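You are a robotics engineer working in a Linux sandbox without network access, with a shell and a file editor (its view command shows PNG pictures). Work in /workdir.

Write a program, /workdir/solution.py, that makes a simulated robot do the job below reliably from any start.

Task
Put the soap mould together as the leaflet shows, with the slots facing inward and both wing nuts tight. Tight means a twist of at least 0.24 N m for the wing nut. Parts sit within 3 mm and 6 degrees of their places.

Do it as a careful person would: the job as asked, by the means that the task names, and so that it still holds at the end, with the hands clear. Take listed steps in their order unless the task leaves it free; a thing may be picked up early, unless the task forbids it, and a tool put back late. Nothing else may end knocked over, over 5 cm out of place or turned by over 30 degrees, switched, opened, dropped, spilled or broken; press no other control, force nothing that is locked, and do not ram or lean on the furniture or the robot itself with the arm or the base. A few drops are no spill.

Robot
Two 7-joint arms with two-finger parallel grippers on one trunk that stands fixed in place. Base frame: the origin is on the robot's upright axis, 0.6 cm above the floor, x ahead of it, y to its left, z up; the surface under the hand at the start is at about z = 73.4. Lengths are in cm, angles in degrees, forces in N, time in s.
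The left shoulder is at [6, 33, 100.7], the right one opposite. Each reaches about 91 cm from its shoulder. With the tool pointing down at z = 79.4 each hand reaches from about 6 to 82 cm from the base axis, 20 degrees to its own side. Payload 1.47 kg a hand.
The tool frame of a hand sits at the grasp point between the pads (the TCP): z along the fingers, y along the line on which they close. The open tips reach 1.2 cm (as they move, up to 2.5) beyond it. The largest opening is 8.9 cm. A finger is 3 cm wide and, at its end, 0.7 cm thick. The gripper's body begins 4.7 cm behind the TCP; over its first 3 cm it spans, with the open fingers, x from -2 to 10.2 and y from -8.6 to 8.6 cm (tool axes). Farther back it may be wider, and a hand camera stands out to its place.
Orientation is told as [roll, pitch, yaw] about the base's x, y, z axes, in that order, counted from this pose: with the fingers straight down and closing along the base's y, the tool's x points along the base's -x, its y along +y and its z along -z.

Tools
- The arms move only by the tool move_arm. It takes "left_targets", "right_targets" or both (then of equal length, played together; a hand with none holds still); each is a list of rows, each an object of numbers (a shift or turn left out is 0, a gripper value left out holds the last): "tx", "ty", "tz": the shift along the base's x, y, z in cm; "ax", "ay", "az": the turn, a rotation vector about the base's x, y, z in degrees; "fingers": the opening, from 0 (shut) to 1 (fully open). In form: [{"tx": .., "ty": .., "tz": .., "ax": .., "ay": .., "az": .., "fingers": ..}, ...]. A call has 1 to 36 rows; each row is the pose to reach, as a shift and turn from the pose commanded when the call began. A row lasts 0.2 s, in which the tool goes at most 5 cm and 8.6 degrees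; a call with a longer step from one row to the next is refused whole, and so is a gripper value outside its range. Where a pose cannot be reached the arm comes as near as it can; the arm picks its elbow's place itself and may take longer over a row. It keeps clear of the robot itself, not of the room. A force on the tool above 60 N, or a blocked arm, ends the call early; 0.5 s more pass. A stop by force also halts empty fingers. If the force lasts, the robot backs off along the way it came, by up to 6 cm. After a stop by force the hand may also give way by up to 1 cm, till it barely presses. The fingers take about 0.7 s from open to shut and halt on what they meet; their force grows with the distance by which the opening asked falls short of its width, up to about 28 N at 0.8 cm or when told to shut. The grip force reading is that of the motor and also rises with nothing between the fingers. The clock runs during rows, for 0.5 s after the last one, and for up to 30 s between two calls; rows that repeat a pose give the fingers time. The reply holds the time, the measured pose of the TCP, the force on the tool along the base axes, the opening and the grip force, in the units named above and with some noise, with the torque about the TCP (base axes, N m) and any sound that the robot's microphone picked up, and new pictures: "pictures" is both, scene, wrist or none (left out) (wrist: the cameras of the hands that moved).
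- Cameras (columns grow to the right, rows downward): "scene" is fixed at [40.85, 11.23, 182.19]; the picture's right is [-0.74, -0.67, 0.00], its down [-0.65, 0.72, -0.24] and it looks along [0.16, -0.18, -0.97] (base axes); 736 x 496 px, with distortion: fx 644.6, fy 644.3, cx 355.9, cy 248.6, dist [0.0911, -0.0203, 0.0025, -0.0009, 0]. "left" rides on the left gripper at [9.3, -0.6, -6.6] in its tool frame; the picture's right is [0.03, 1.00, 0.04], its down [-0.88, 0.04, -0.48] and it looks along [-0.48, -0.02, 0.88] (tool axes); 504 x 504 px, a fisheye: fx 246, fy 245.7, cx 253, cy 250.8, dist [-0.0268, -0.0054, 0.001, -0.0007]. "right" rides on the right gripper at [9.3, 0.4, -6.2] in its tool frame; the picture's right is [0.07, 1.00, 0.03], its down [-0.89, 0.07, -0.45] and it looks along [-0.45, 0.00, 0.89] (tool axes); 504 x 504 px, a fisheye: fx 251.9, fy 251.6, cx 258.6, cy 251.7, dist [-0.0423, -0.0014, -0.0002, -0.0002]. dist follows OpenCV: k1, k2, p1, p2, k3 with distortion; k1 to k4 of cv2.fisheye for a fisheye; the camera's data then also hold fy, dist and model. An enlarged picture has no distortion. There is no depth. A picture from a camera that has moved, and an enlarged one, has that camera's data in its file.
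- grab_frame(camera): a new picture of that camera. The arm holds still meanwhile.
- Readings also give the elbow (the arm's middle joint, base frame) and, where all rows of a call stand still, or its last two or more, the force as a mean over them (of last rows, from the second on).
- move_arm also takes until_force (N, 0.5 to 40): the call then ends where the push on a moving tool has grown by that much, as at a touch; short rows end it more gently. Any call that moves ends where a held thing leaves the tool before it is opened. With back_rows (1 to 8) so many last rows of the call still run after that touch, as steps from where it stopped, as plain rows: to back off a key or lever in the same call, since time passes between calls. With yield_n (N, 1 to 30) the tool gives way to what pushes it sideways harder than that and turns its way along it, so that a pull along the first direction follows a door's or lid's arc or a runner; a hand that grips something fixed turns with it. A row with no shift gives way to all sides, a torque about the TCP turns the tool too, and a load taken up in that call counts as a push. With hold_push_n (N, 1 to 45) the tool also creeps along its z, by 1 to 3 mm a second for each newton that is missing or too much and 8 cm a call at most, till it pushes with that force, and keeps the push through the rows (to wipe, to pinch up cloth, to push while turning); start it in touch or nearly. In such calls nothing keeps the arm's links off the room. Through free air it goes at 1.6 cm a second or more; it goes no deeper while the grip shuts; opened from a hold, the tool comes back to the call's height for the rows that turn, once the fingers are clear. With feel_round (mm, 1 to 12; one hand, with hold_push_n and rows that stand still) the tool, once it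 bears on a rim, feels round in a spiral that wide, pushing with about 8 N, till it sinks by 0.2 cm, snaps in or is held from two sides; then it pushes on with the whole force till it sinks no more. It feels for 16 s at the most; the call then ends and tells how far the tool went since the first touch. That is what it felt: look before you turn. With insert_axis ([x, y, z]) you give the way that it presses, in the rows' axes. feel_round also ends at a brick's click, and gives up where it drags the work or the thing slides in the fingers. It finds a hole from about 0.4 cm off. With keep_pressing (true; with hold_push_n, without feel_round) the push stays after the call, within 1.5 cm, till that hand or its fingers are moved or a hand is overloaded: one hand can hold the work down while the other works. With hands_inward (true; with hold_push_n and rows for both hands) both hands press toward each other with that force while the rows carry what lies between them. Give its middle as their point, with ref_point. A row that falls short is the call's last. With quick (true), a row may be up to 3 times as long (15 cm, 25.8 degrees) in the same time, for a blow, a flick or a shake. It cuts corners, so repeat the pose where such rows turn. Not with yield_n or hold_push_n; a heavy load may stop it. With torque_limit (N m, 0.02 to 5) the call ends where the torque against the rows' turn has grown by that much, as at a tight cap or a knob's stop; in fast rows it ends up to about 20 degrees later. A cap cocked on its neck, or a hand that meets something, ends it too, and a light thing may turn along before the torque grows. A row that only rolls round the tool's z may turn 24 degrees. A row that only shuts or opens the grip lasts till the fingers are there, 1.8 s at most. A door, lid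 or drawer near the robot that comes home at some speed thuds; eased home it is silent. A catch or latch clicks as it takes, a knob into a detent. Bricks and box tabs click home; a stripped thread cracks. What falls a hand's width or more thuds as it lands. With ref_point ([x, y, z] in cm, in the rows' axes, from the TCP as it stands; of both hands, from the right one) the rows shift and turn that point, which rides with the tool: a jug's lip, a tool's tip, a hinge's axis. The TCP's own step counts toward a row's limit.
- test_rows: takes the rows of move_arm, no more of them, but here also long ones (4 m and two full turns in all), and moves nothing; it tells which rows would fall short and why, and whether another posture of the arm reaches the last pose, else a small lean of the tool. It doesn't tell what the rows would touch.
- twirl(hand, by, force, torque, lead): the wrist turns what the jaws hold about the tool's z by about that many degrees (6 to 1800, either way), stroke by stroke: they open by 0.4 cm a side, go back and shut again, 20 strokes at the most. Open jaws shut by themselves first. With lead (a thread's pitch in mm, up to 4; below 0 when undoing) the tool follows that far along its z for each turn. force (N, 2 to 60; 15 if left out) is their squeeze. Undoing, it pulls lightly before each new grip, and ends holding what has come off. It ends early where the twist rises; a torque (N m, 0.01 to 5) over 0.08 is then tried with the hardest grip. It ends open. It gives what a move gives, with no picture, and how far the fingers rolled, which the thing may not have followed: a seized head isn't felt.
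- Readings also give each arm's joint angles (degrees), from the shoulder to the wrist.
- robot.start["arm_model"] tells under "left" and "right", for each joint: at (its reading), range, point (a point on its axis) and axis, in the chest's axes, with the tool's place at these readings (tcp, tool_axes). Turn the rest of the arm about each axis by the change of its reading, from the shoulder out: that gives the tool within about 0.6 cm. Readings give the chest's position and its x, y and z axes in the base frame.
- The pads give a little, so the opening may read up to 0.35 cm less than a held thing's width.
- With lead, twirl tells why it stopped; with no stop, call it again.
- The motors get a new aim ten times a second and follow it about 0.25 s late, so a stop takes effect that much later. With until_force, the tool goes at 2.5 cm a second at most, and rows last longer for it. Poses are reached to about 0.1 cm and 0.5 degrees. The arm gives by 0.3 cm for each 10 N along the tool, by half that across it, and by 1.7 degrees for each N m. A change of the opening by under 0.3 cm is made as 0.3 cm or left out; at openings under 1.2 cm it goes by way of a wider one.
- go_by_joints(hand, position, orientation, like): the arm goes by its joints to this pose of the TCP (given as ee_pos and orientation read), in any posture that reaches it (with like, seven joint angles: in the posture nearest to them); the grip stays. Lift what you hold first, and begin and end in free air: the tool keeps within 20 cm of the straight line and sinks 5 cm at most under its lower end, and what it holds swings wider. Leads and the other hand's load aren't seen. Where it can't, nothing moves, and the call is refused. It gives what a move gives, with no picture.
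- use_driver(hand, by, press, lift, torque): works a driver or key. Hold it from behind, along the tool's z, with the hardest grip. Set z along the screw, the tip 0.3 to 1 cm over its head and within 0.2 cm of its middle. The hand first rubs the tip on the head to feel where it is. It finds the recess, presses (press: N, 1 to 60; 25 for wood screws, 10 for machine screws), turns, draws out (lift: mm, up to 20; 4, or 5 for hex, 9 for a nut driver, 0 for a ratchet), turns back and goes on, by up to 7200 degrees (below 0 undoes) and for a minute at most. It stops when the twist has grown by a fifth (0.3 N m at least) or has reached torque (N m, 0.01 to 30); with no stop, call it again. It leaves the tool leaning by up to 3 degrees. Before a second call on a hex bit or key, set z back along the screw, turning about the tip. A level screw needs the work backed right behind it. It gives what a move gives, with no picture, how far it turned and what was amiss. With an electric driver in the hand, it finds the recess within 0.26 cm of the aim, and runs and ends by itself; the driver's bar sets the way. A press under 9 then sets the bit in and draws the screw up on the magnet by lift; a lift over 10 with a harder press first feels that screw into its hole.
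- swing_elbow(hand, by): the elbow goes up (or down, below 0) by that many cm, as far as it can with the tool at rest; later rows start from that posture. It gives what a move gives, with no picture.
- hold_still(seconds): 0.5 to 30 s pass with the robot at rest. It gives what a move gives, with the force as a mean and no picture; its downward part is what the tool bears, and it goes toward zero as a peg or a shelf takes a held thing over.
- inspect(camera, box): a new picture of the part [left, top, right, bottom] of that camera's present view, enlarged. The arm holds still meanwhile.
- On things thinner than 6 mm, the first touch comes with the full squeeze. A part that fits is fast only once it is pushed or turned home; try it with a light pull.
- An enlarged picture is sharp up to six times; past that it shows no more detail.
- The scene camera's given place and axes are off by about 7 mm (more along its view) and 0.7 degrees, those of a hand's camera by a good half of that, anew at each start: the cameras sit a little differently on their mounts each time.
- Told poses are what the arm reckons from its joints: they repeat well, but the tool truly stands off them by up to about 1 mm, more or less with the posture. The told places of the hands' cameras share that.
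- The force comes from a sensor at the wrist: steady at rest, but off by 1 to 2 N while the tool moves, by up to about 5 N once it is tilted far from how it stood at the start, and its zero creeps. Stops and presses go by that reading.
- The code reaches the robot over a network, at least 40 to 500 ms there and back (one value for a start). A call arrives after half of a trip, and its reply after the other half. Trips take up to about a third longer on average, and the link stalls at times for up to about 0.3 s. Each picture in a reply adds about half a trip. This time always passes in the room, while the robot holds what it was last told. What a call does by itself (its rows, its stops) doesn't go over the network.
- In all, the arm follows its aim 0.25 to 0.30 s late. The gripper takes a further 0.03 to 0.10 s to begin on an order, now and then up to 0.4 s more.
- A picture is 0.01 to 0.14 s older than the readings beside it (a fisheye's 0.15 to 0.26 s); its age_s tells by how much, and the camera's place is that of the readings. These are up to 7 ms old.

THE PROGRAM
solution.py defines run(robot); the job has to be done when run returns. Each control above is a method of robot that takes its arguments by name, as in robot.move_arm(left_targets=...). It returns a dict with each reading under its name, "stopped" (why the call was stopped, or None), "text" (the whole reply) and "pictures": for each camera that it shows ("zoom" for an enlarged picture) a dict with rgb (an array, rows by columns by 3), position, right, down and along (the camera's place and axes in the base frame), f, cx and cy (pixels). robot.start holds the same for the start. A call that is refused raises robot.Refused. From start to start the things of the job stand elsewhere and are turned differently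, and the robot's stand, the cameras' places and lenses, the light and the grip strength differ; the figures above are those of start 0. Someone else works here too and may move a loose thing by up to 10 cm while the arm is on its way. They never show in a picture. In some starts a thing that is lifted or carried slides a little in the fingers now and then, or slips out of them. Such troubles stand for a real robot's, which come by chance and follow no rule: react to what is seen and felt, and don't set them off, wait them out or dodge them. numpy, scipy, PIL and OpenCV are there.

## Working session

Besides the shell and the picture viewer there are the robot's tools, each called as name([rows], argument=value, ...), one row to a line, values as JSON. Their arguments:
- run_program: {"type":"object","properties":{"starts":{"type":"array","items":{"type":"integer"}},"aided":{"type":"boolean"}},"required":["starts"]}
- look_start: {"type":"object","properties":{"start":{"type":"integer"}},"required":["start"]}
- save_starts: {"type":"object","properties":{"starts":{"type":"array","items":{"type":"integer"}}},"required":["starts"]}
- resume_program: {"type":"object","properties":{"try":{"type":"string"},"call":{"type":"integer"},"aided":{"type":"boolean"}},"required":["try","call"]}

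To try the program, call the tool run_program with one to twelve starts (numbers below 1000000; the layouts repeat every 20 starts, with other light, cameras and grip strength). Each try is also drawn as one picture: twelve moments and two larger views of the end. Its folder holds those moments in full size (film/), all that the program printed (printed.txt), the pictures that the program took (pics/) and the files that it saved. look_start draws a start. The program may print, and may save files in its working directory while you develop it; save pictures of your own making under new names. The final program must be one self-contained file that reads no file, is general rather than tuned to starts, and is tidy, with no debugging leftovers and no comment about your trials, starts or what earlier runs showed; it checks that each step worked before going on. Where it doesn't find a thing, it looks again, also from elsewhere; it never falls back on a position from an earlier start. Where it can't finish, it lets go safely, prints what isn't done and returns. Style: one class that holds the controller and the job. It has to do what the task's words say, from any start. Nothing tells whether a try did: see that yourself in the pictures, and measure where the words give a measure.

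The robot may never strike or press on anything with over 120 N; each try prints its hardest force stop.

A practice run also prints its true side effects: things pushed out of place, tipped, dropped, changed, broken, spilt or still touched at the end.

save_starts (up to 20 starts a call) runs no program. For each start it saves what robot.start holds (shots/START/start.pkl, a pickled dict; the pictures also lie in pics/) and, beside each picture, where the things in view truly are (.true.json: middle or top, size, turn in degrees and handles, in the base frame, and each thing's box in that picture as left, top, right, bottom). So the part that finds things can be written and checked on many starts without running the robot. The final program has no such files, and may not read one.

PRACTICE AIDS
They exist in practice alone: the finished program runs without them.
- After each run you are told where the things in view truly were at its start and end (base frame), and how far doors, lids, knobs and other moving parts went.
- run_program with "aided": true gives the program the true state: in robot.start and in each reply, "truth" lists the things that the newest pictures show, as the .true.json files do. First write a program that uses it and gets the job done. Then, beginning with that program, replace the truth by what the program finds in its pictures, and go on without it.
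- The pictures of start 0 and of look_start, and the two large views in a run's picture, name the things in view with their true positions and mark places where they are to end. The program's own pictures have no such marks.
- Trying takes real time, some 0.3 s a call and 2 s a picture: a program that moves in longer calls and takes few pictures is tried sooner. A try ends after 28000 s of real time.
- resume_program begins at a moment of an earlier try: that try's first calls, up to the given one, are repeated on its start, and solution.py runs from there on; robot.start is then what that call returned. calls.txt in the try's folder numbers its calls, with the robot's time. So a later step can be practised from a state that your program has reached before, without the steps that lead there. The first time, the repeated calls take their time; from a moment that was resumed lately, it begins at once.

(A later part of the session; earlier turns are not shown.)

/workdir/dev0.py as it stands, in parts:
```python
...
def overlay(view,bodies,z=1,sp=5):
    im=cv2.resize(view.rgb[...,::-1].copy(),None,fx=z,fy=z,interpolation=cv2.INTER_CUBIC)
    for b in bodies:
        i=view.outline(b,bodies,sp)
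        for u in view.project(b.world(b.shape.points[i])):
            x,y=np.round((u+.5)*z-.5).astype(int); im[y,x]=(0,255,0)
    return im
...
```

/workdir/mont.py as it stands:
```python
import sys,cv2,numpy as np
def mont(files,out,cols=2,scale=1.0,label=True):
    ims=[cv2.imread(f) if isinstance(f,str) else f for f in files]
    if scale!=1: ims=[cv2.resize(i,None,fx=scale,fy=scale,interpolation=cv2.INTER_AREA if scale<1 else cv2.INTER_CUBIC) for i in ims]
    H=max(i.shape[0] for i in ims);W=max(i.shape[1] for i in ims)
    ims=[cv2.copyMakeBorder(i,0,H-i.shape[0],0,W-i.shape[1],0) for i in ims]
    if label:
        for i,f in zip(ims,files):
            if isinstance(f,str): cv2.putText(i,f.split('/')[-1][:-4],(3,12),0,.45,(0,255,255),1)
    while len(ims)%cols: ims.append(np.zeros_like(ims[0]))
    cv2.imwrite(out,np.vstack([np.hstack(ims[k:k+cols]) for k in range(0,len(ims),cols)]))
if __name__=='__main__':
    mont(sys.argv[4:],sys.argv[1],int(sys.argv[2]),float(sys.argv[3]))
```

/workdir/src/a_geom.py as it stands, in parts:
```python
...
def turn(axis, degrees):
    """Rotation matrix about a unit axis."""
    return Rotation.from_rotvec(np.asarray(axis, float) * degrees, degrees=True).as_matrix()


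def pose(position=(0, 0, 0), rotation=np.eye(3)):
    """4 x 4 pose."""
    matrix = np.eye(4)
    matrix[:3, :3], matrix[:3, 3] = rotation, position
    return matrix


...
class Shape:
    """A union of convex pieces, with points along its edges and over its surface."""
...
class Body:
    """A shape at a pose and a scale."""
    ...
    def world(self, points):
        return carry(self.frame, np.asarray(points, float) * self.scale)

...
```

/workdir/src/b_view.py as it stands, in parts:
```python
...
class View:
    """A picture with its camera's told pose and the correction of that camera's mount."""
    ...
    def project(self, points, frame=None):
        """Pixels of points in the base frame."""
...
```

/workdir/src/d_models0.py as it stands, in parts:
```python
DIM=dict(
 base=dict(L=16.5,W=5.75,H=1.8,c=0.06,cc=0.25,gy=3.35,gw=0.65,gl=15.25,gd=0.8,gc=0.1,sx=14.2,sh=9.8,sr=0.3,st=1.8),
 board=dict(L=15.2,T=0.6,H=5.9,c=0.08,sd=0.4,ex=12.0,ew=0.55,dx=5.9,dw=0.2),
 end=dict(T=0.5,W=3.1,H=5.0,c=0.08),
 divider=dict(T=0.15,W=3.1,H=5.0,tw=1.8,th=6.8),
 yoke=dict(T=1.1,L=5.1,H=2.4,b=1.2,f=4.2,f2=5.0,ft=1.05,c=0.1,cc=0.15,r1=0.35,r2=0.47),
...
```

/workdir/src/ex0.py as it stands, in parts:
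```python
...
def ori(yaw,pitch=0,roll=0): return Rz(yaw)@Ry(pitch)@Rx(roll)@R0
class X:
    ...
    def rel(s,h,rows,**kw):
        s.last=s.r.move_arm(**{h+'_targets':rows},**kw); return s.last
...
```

```bash
cd /workdir; python3 -c "
import json,pickle
for i in (0,20,1,21,13,33,53,14,34,54,15,35,55):
    seen=[];out=[]
    for c in ['scene','left','right']:
        for t in json.load(open(f'/workdir/shots/{i}/pics/000_{c}.true.json'))['things']:
            if (t['name'],t['centre']) not in seen:
                seen.append((t['name'],t['centre']))
                if t['name'] not in ('end board','white divider','board rack','divider rack'): out.append(f\"{t['name'].split()[-1]} {t['centre'][0]:.0f},{t['centre'][1]:.0f} {t['yaw']:.0f}/{t['tilt']}\"+(f\" L{t['size'][0]} z{t['foot_top_z'][0]}\" if t['name']=='mould base' else ''))
    print(i,' | '.join(sorted(out)))
"
cat >> src/d_models0.py <<'E'
DIM['finger']=dict(pw=1.5,pz=0.0,pt=0.22,bw=1.55,bz=0.05,bt=0.7,kw=1.5,kz=-1.4,kt=1.25,cc=0.2)
_p=pieces
def pieces(kind,**d):
    if kind!='finger': return _p(kind,**d)
    from types import SimpleNamespace
    d=SimpleNamespace(**d)
    def slab(w,ys,z0,z1,c): return np.array([(s*x,y,z) for s in(-1,1) for y in ys for x,z in ((w,z0),(w,z1-c),(w-c,z1))])
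    return [slab(d.pw,(0,d.pt+.05),-3.6,d.pz,d.cc),slab(d.bw,(d.pt,d.bt),-3.0,d.bz,d.cc),slab(d.kw,(d.bt-.1,d.kt),-3.0,d.kz,0.01)],[]
E
cat > t6.py <<'E'
from dev0 import *
S=pickle.load(open('runs/004_start0/shots.pkl','rb'));S5=pickle.load(open('runs/005_start0/shots.pkl','rb'))
mt,_,_,_=pickle.load(open('t1.pkl','rb'))
ims=[]
sh=Shape(*pieces('finger',**DIM['finger']))
for s in (S[35],S[36],S5[4],S5[7]):
    w=s['opening'];tip=1.2+5.5*(np.sqrt(1-((w/2-0.9)/5.5)**2)-0.7643)
    B=[Body('finger',sh,pose(s['tcp'],s['R'])@pose((0,k*w/2,tip),turn(Z,90-90*k))) for k in (1,-1)]
    v=View(s,mt['right']); v.rgb=(255*(v.rgb/255.)**.45).astype(np.uint8)
    o=overlay(v,B,3,2)
    for b in B:
        u=(v.project(b.world([[1,0.3,-.8]]))[0]*3).astype(int); o2=cv2.copyMakeBorder(o,250,250,190,190,0)
        ims.append(o2[u[1]:u[1]+500,u[0]:u[0]+380])
mont(ims,'v/a.png',4)
E
python3 t6.py
```

```text
0 base 53,-6 -105/0 L32.8 z73.4 | board 66,-1 -102/0 | board 72,-2 -102/0 | nut 56,-28 -12/90 | nut 70,-41 58/90 | yoke 61,-30 154/0 | yoke 72,-24 -180/0
20 base 53,-6 -105/0 L32.8 z73.4 | board 66,-1 -102/0 | board 72,-2 -102/0 | nut 56,-28 -12/90 | nut 70,-41 58/90 | yoke 61,-30 154/0 | yoke 72,-24 -180/0
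1 base 52,-5 103/0 L32.6 z74.1 | board 64,-3 -89/0 | board 70,-3 -89/0 | nut 40,-23 -18/90 | nut 46,-33 -28/90 | yoke 59,-38 -25/0 | yoke 68,-47 -77/0
21 base 52,-5 103/0 L32.6 z74.1 | board 64,-3 -89/0 | board 70,-3 -89/0 | nut 40,-23 -18/90 | nut 46,-33 -28/90 | yoke 59,-38 -25/0 | yoke 68,-47 -77/0
13 base 47,9 -100/0 L32.9 z73.4 | board 64,10 -92/0 | board 69,10 -92/0 | nut 52,-20 116/90 | nut 77,-5 -43/90 | yoke 55,-31 -76/0 | yoke 85,-9 55/0
33 base 47,9 -100/0 L32.9 z73.4 | board 64,10 -92/0 | board 69,10 -92/0 | nut 52,-20 116/90 | nut 77,-5 -43/90 | yoke 55,-31 -76/0 | yoke 85,-9 55/0
53 base 47,9 -100/0 L32.9 z73.4 | board 64,10 -92/0 | board 69,10 -92/0 | nut 52,-20 116/90 | nut 77,-5 -43/90 | yoke 55,-31 -76/0 | yoke 85,-9 55/0
14 base 56,3 -111/0 L32.5 z73.7 | board 71,6 -83/0 | board 77,6 -83/0 | nut 74,-21 178/90 | nut 86,-23 -15/90 | yoke 52,-30 59/0 | yoke 74,-41 -139/0
34 base 56,3 -111/0 L32.5 z73.7 | board 71,6 -83/0 | board 77,6 -83/0 | nut 74,-21 178/90 | nut 86,-23 -15/90 | yoke 52,-30 59/0 | yoke 74,-41 -139/0
54 base 56,3 -111/0 L32.5 z73.7 | board 71,6 -83/0 | board 77,6 -83/0 | nut 74,-21 178/90 | nut 86,-23 -15/90 | yoke 52,-30 59/0 | yoke 74,-41 -139/0
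15 base 58,-8 -103/0 L32.4 z73.5 | board 71,-6 -92/0 | board 76,-7 -92/0 | nut 40,-34 -167/90 | nut 59,-29 65/90 | yoke 69,-29 -166/0 | yoke 85,-31 -31/0
35 base 58,-8 -103/0 L32.4 z73.5 | board 71,-6 -92/0 | board 76,-7 -92/0 | nut 40,-34 -167/90 | nut 59,-29 65/90 | yoke 69,-29 -166/0 | yoke 85,-31 -31/0
55 base 58,-8 -103/0 L32.4 z73.5 | board 71,-6 -92/0 | board 76,-7 -92/0 | nut 40,-34 -167/90 | nut 59,-29 65/90 | yoke 69,-29 -166/0 | yoke 85,-31 -31/0
```

View /workdir/v/a.png

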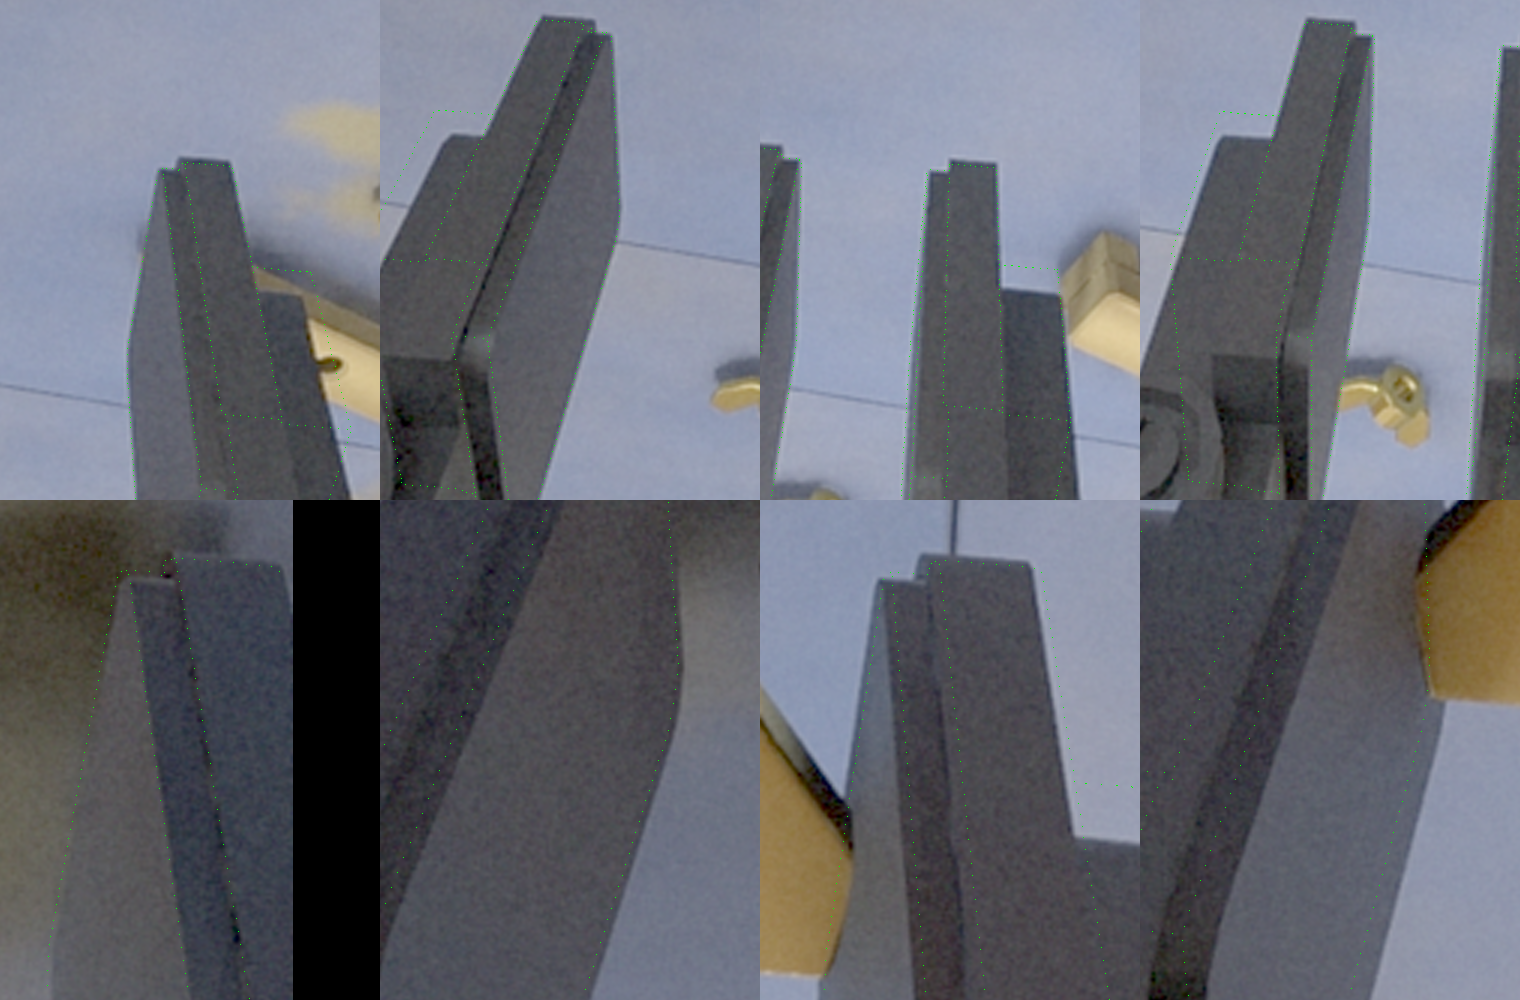

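```bash
cd /workdir; cat src/ex0.py - > solution.py <<'E'
def run(robot):
    x=X(robot); h='right'; rng=np.random.default_rng(0)
    x.last=robot.swing_elbow(hand=h,by=30)
    cmd=list(x.pose(h))
    def play(ps):
        rows=[dict(zip(('tx','ty','tz','ax','ay','az'),map(float,np.r_[p-cmd[0],Rot.from_matrix(R@cmd[1].T).as_rotvec(degrees=True)]))) for p,R in ps]
        x.rel(h,rows); cmd[:]=ps[-1]
    def line(p,R,n): 
        rv=Rot.from_matrix(R@cmd[1].T).as_rotvec()
        return [(cmd[0]+(p-cmd[0])*k/n,Rot.from_rotvec(rv*k/n).as_matrix()@cmd[1]) for k in range(1,n+1)]
    def err():
        p,R=x.pose(h); return np.r_[p+7*R[:,2]-cmd[0]-7*cmd[1][:,2],Rot.from_matrix(R@cmd[1].T).as_rotvec(degrees=True)]
    play(line(np.array([50,-20,92.]),ori(-90),20))
    E={}
    for i in range(10):
        p=np.array([50,-10,93.])+rng.uniform(-6,6,3)*[1,1,.3]; R=ori(-90+rng.uniform(-20,20))
        play(line(p,R,8)); E.setdefault('arrive',[]).append(err())
        play([(p,R)]*3); E.setdefault('wait',[]).append(err())
        play(line(p-[0,0,2],R,3)); E.setdefault('down2',[]).append(err()); p=p-[0,0,2]
        play(line(p-[0,0,.6],R,3)); E.setdefault('down.6',[]).append(err()); p=p-[0,0,.6]
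        e=err(); play([(p-e[:3],R)]*2); E.setdefault('corr',[]).append(err()-np.r_[e[:3],0,0,0])
        w=[(p+a*np.array([.3,.3,.3])*s,Rot.from_rotvec(a*np.array([1,1,1])*s,degrees=True).as_matrix()@R) for a,s in ((1,1),(1,1),(.7,-1),(.7,-1),(.4,1),(.4,1),(.2,-1),(.2,-1),(0,1),(0,1))]
        play(w); E.setdefault('wiggle',[]).append(err())
        w=[(p+np.array([.5,.5,.5]),Rot.from_rotvec(np.array([1.5,1.5,1.5]),degrees=True).as_matrix()@R)]*2+[(p,R)]*2
        play(w); E.setdefault('jump',[]).append(err())
    np.set_printoptions(precision=3,suppress=True)
    for k,v in E.items(): print(k,np.mean(v,0),np.std(v,0))
    for k in ('arrive','wait','down2','down.6','corr'): print(k,np.array(E[k])[:4,:2].ravel())
E
```

```text
(no output)
```

run_program(starts=[3])

```text
start 3: the program ran to its end; ended at 114 s after 72 calls; force stops 0; side effects: none; picture: runs/007_start3/film.png
truly, at the start (base frame, cm): mould base middle [51.3, 7.2, 78.1], turned 105.0 degrees; slotted board middle [66.0, -2.1, 77.0], turned -105.0 degrees; end board middle [71.1, 34.3, 76.3], turned 92.0 degrees; wooden yoke middle [59.7, -24.1, 74.4], turned 48.0 degrees; slotted board middle [71.3, -3.5, 77.0], turned -105.0 degrees; end board middle [71.8, 18.4, 76.3], turned 92.0 degrees; wooden yoke middle [43.6, -33.3, 74.4], turned -86.0 degrees; white divider middle [71.3, 30.3, 77.2], turned 92.0 degrees; white divider middle [71.5, 26.3, 77.2], turned 92.0 degrees; white divider middle [71.6, 22.4, 77.2], turned 92.0 degrees; wing nut middle [71.9, -28.0, 74.0], turned -146.0 degrees; wing nut middle [48.0, -26.9, 74.0], turned -31.0 degrees; board rack middle [68.6, -2.8, 74.4], turned -105.0 degrees
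truly, at the end (base frame, cm): mould base middle [51.3, 7.2, 78.1], turned 105.0 degrees; slotted board middle [66.0, -2.1, 77.0], turned -105.0 degrees; end board middle [71.1, 34.3, 76.3], turned 92.0 degrees; wooden yoke middle [59.7, -24.1, 74.4], turned 48.0 degrees; slotted board middle [71.3, -3.5, 77.0], turned -105.0 degrees; end board middle [71.8, 18.4, 76.3], turned 92.0 degrees; wooden yoke middle [43.6, -33.3, 74.4], turned -86.0 degrees; white divider middle [71.3, 30.3, 77.2], turned 92.0 degrees; white divider middle [71.5, 26.3, 77.2], turned 92.0 degrees; white divider middle [71.6, 22.4, 77.2], turned 92.0 degrees; wing nut middle [71.9, -28.0, 74.0], turned -146.0 degrees; wing nut middle [48.0, -26.9, 74.0], turned -31.0 degrees; board rack middle [68.6, -2.8, 74.4], turned -105.0 degrees; leaflet middle [87.0, -6.0, 86.4], turned -94.0 degrees; divider rack middle [71.5, 26.3, 74.4], turned -88.0 degrees
arrive [-0.034 -0.004 -0.008 -0.025  0.008 -0.068] [0.035 0.037 0.019 0.131 0.114 0.101]
wait [-0.031 -0.007  0.003 -0.008  0.019 -0.078] [0.025 0.026 0.021 0.126 0.108 0.093]
down2 [-0.04  -0.005  0.018 -0.036  0.039 -0.068] [0.023 0.043 0.03  0.104 0.115 0.094]
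down.6 [-0.028 -0.019  0.022 -0.027  0.032 -0.078] [0.029 0.038 0.028 0.108 0.107 0.093]
corr [ 0.007 -0.005 -0.013  0.001  0.016 -0.078] [0.037 0.034 0.04  0.128 0.111 0.093]
wiggle [-0.011 -0.029 -0.004 -0.106 -0.086 -0.128] [0.04  0.02  0.025 0.116 0.142 0.14 ]
jump [-0.038  0.041  0.031  0.109 -0.035  0.062] [0.029 0.031 0.022 0.147 0.066 0.134]
arrive [-0.073  0.034  0.001  0.007  0.009  0.024 -0.004 -0.094]
wait [-0.038  0.001 -0.011  0.019  0.009  0.034 -0.027 -0.056]
down2 [-0.029 -0.015 -0.041  0.035 -0.025  0.072  0.006  0.006]
down.6 [-0.028 -0.019 -0.031  0.049  0.005  0.012 -0.007  0.024]
corr [-0.018 -0.029 -0.011 -0.041  0.019  0.034  0.016  0.046]
```

```bash
cd /workdir && ls . src runs v | head -120 && cat src/a_geom.py src/b_view.py
```

```text
.:
dev0.py
mont.py
pics
runs
shm.py
shots
solution.py
src
start0
t1.pkl
t1.py
t2.pkl
t2.py
t3.py
t4.py
t5.py
t6.py
v

runs:
002_start0
003_start0
004_start0
005_start0
007_start3

src:
a_geom.py
b_view.py
d_models0.py
ex0.py

v:
a.png
b.png
c.png
m0.png
m12.png
m16.png
m4.png
m8.png
import cv2
import numpy as np
from scipy.ndimage import gaussian_filter1d
from scipy.spatial import ConvexHull
from scipy.spatial.transform import Rotation

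X, Y, Z = np.eye(3)


# ---------------------------------------------------------------- poses

def turn(axis, degrees):
    """Rotation matrix about a unit axis."""
    return Rotation.from_rotvec(np.asarray(axis, float) * degrees, degrees=True).as_matrix()


def pose(position=(0, 0, 0), rotation=np.eye(3)):
    """4 x 4 pose."""
    matrix = np.eye(4)
    matrix[:3, :3], matrix[:3, 3] = rotation, position
    return matrix


def inverse(frame):
    return pose(-frame[:3, :3].T @ frame[:3, 3], frame[:3, :3].T)


def carry(frame, points):
    """Points of a frame in its parent's axes."""
    return np.asarray(points, float) @ frame[:3, :3].T + frame[:3, 3]


def shifted(frame, shift):
    """The pose, shifted along the parent's axes."""
    return pose(frame[:3, 3] + shift, frame[:3, :3])


def nudged(frame, step):
    """The pose after a small step (shift in cm, rotation vector in radians) in its own axes."""
    return frame @ pose(step[:3], Rotation.from_rotvec(step[3:]).as_matrix())


def rotvec(rotation):
    return Rotation.from_matrix(rotation).as_rotvec(degrees=True)


def gap(one, other):
    """Distance (cm) and angle (degrees) between two poses."""
    return (np.linalg.norm(one[:3, 3] - other[:3, 3]),
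            np.linalg.norm(rotvec(one[:3, :3].T @ other[:3, :3])))


def unit(vector):
    vector = np.asarray(vector, float)
    return vector / np.maximum(np.linalg.norm(vector, axis=-1, keepdims=True), 1e-12)


def heading(vector):
    return np.degrees(np.arctan2(vector[1], vector[0]))


# ---------------------------------------------------------------- shapes

def block(xs, ys, zs, top=0.0, corner=0.0, foot=0.0):
    """Corner points of a box, with chamfers round its top, down its corners and round its foot."""
    points = []
    for z, inset in ((zs[0], foot), (zs[0] + foot, 0), (zs[1] - top, 0), (zs[1], top)):
        for x, sx in ((min(xs), 1), (max(xs), -1)):
            for y, sy in ((min(ys), 1), (max(ys), -1)):
                points += [(x + sx * (inset + corner), y + sy * inset, z),
                           (x + sx * inset, y + sy * (inset + corner), z)]
    return np.array(points, float)


def lathe(profile, x=0.0, y=0.0, sides=16, phase=0.0):
    """Corner points of an upright body of revolution from (radius, height) pairs."""
    angles = (np.arange(sides) + phase) * 2 * np.pi / sides
    return np.array([(x + r * np.cos(a), y + r * np.sin(a), z) for r, z in profile for a in angles])


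def both(half):
    return -half, half


class Shape:
    """A union of convex pieces, with points along its edges and over its surface."""

    STEP = 0.06

    def __init__(self, pieces, rings=()):
        self.pieces = [np.asarray(piece, float) for piece in pieces]
        self.corners = np.vstack(self.pieces)
        self.low, self.high = self.corners.min(0), self.corners.max(0)
        self.middle = (self.low + self.high) / 2
        self.radius = np.linalg.norm(self.high - self.low) / 2
        hulls = [ConvexHull(piece) for piece in self.pieces]
        self.planes = [np.unique(hull.equations.round(7), axis=0) for hull in hulls]
        rows = [row for k, hull in enumerate(hulls) for row in self._edge_rows(k, hull)]
        rows = np.vstack(rows)
        rows = rows[self._is_crease(rows[:, :3], rows[:, 3:6], rows[:, 6:9])]
        self.origin = rows[:, 12:]
        rows = np.vstack([rows[:, :12]] + [self._ring_rows(*ring) for ring in rings])
        self.points, self.tangents = rows[:, :3], rows[:, 3:6]
        self.normals = rows[:, 6:12].reshape(-1, 2, 3)
        self.smooth = (self.normals[:, 0] * self.normals[:, 1]).sum(1) > 0.85
        self.rank = np.arange(len(rows)) * 0.6180339887 % 1

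    def _edge_rows(self, index, hull):
        edges = {}
        for face, corners in enumerate(hull.simplices):
            for k, other in enumerate(hull.neighbors[face]):
                normals = hull.equations[[face, other], :3]
                if normals[0] @ normals[1] < 0.9999:
                    edges[tuple(sorted(np.delete(corners, k)))] = normals.ravel()
        for (i, j), normals in edges.items():
            a, b = hull.points[i], hull.points[j]
            count = max(1, int(np.linalg.norm(b - a) / self.STEP))
            along = (np.arange(count)[:, None] + 0.5) / count
            yield np.hstack([a + along * (b - a), np.tile(np.r_[unit(b - a), normals, index, i, j], (count, 1)), along])

    def _ring_rows(self, radius, height, facing):
        angles = np.arange(0, 2 * np.pi, self.STEP / radius)
        cos, sin, one = np.cos(angles), np.sin(angles), np.ones_like(angles)
        return np.c_[radius * cos, radius * sin, height * one, -sin, cos, 0 * one,
                     0 * one, 0 * one, facing * one, -cos, -sin, 0 * one]

    def _is_crease(self, points, tangents, normals):
        """False for edge points that lie inside the union or on a flat seam of it."""
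        across = np.cross(tangents, normals)
        filled = sum(self.depth(points + 0.01 * (np.cos(a) * normals + np.sin(a) * across)) > -1e-4
                     for a in (np.arange(36) + 0.25) * np.pi / 18)
        return (filled != 18) & (filled < 35)

    def depth(self, points):
        """How far points lie inside (above 0) or, roughly, outside (below 0)."""
        return -np.min([(points @ p[:, :3].T + p[:, 3]).max(1) for p in self.planes], axis=0)

    def hides(self, points, eye, margin=-0.012):
        """Whether the shape, grown by the margin, lies between each point and the eye."""
        hidden = np.zeros(len(points), bool)
        rays = eye - points
        reach = np.clip(((self.middle - points) * rays).sum(1) / (rays * rays).sum(1), 0, 1)
        near = np.flatnonzero(np.linalg.norm(points + reach[:, None] * rays - self.middle, axis=1) < self.radius + 1)
        for planes in self.planes:
            start = points[near] @ planes[:, :3].T + planes[:, 3] - margin
            rate = rays[near] @ planes[:, :3].T
            rate[np.abs(rate) < 1e-9] = 1e-9
            cross = -start / rate
            hit = np.where(rate < 0, cross, 0).max(1).clip(0) < np.where(rate > 0, cross, 1).min(1).clip(None, 1)
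            hidden[near[hit]] = True
            near = near[~hit]
        return hidden


class Body:
    """A shape at a pose and a scale."""

    def __init__(self, kind, shape, frame, scale=1.0):
        self.kind, self.shape, self.frame, self.scale = kind, shape, frame, scale

    def at(self, frame):
        return Body(self.kind, self.shape, frame, self.scale)

    def world(self, points):
        return carry(self.frame, np.asarray(points, float) * self.scale)

    def local(self, points):
        return carry(inverse(self.frame), points) / self.scale

    @property
    def middle(self):
        return self.world(self.shape.middle)

    def hides(self, points, eye, margin=-0.012):
        return self.shape.hides(self.local(points), self.local(eye), margin)


# ---------------------------------------------------------------- pictures

class View:
    """A picture with its camera's told pose and the correction of that camera's mount."""

    def __init__(self, picture, mount, blinds=()):
        u, _, vt = np.linalg.svd(np.c_[picture["right"], picture["down"], picture["along"]])
        self.told = pose(picture["position"], u @ vt)
        self.mount = mount
        self.slack = np.zeros(6)
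        self.blinds = list(blinds)
        self.rgb = np.asarray(picture["rgb"])
        self.size = np.array(self.rgb.shape[1::-1])
        self.focal = np.array([picture["f"], picture.get("fy", picture["f"])])
        self.centre = np.array([picture["cx"], picture["cy"]])
        self.model, self.dist = picture.get("model"), picture.get("dist")
        self.tones = np.log(cv2.GaussianBlur(self.rgb.astype(np.float32), (0, 0), 0.7) + 25)

    @property
    def frame(self):
        return nudged(self.told, self.mount + self.slack)

    def project(self, points, frame=None):
        """Pixels of points in the base frame."""
        x, y, z = carry(inverse(self.frame if frame is None else frame), points).T
        if self.model == "fisheye":
            radius = np.maximum(np.hypot(x, y), 1e-9)
            angle = np.arctan2(radius, z)
            gain = np.minimum(angle, 1.3) * np.polyval(np.r_[self.dist[::-1], 1], np.minimum(angle, 1.3) ** 2) / radius
            x, y = x * gain, y * gain
        else:
            z = np.maximum(z, 1e-3)
            x, y = x / z, y / z
            if self.model == "radial":
                k1, k2, p1, p2, k3 = self.dist
                r2 = np.minimum(x * x + y * y, 1.0)
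                gain = 1 + r2 * (k1 + r2 * (k2 + r2 * k3))
                x, y = (x * gain + 2 * p1 * x * y + p2 * (r2 + 2 * x * x),
                        y * gain + p1 * (r2 + 2 * y * y) + 2 * p2 * x * y)
        return np.stack([x, y], -1) * self.focal + self.centre

    def shows(self, pixels, border=4):
        inside = np.all((pixels > border) & (pixels < self.size - 1 - border), axis=-1)
        if self.model == "fisheye":
            inside &= np.linalg.norm(pixels - self.centre, axis=-1) < 0.48 * self.size[0]
        return inside

    def sample(self, image, pixels):
        pixels = np.clip(pixels, -1e4, 1e4).astype(np.float32)
        return cv2.remap(image, pixels[..., 0], pixels[..., 1], cv2.INTER_LINEAR, borderMode=cv2.BORDER_REPLICATE)

    def outline(self, body, others=(), spacing=6.0):
        """Indices of the body's edge points that this picture shows, about so many pixels apart."""
        shape, eye = body.shape, self.frame[:3, 3]
        pixels = self.project(body.world(shape.points))
        length = np.linalg.norm(self.project(body.world(shape.points + Shape.STEP * shape.tangents)) - pixels, axis=1)
        facing = (shape.normals * (body.local(eye) - shape.points)[:, None]).sum(2) > 0
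        drawn = np.where(shape.smooth, facing[:, 0] != facing[:, 1], facing.any(1))
        index = np.flatnonzero(drawn & self.shows(pixels) & (shape.rank < length / spacing))
        index = index[~shape.hides(shape.points[index], body.local(eye))]
        for other, margin in [(o, -0.012) for o in others] + [(b, 0.15) for b in self.blinds]:
            if other is not body and len(index):
                index = index[~other.hides(body.world(shape.points[index]), eye, margin)]
        return index

    def edges_near(self, body, index, reach):
        """For edge points: their pixels, normals, and the offsets and strengths of picture edges along these."""
        points = body.shape.points[index]
        pixels = self.project(body.world(points))
        along = unit(self.project(body.world(points + 0.01 * body.shape.tangents[index])) - pixels)
        normals = along[:, ::-1] * [1, -1]
        offsets = np.arange(-np.ceil(reach) - 2, np.ceil(reach) + 3)
        line = pixels[:, None] + offsets[None, :, None] * normals[:, None]
        profiles = np.array([self.sample(self.tones, line + k * along[:, None]) for k in (-3, -1.5, 0, 1.5, 3)])
        slopes = gaussian_filter1d(profiles, 0.7, axis=2, order=1, mode="nearest")
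        drift = np.linalg.norm(slopes[0] + slopes[1] - slopes[3] - slopes[4], axis=2) / 4
        slope = np.linalg.norm(slopes.mean(0), axis=2)
        before, here, after = slope[:, :-2], slope[:, 1:-1], slope[:, 2:]
        peaks = np.where((here >= before) & (here > after), here - 0.5 * drift[:, 1:-1], 0).clip(0)
        places = offsets[1:-1] + np.clip(0.5 * (before - after) / np.minimum(before - 2 * here + after, -1e-9), -0.5, 0.5)
        best = np.argsort(-peaks, axis=1)[:, :6]
        peaks = np.take_along_axis(peaks, best, 1)
        return pixels, normals, np.take_along_axis(places, best, 1), peaks ** 2 / (peaks ** 2 + 0.05 ** 2)

    def pixels_per_cm(self, point):
        eye = self.frame[:3, 3]
        side = unit(np.cross(point - eye, self.frame[:3, 1]))
        return np.linalg.norm(np.diff(self.project(np.array([point, point + 0.1 * side])), axis=0)) / 0.1


class Match:
    """The picture edges found near one body's edges in one view."""

    def __init__(self, view, body, others, reach, spacing):
        self.view, self.body = view, body
        self.index = view.outline(body, others, spacing)
        if len(self.index):
            self.pixels, self.normals, self.places, self.strengths = view.edges_near(body, self.index, reach)

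    def residuals(self, sigma):
        """Per edge point: how far off the likely picture edge it is (pixels), its weight, and the gradient."""
        points = self.body.world(self.body.shape.points[self.index])
        frame = self.view.frame
        probes = self.view.project((points + np.vstack([np.zeros(3), 1e-3 * np.eye(3)])[:, None]).reshape(-1, 3), frame)
        probes = ((probes.reshape(4, -1, 2) - self.pixels) * self.normals).sum(2)
        errors = probes[0][:, None] - self.places
        votes = self.strengths * np.exp(-0.5 * (errors / sigma) ** 2)
        total = votes.sum(1)
        self.support = votes.max(1)
        return points, (votes * errors).sum(1) / (total + 1e-9), total / (total + 0.3), (probes[1:] - probes[0]).T / 1e-3
```

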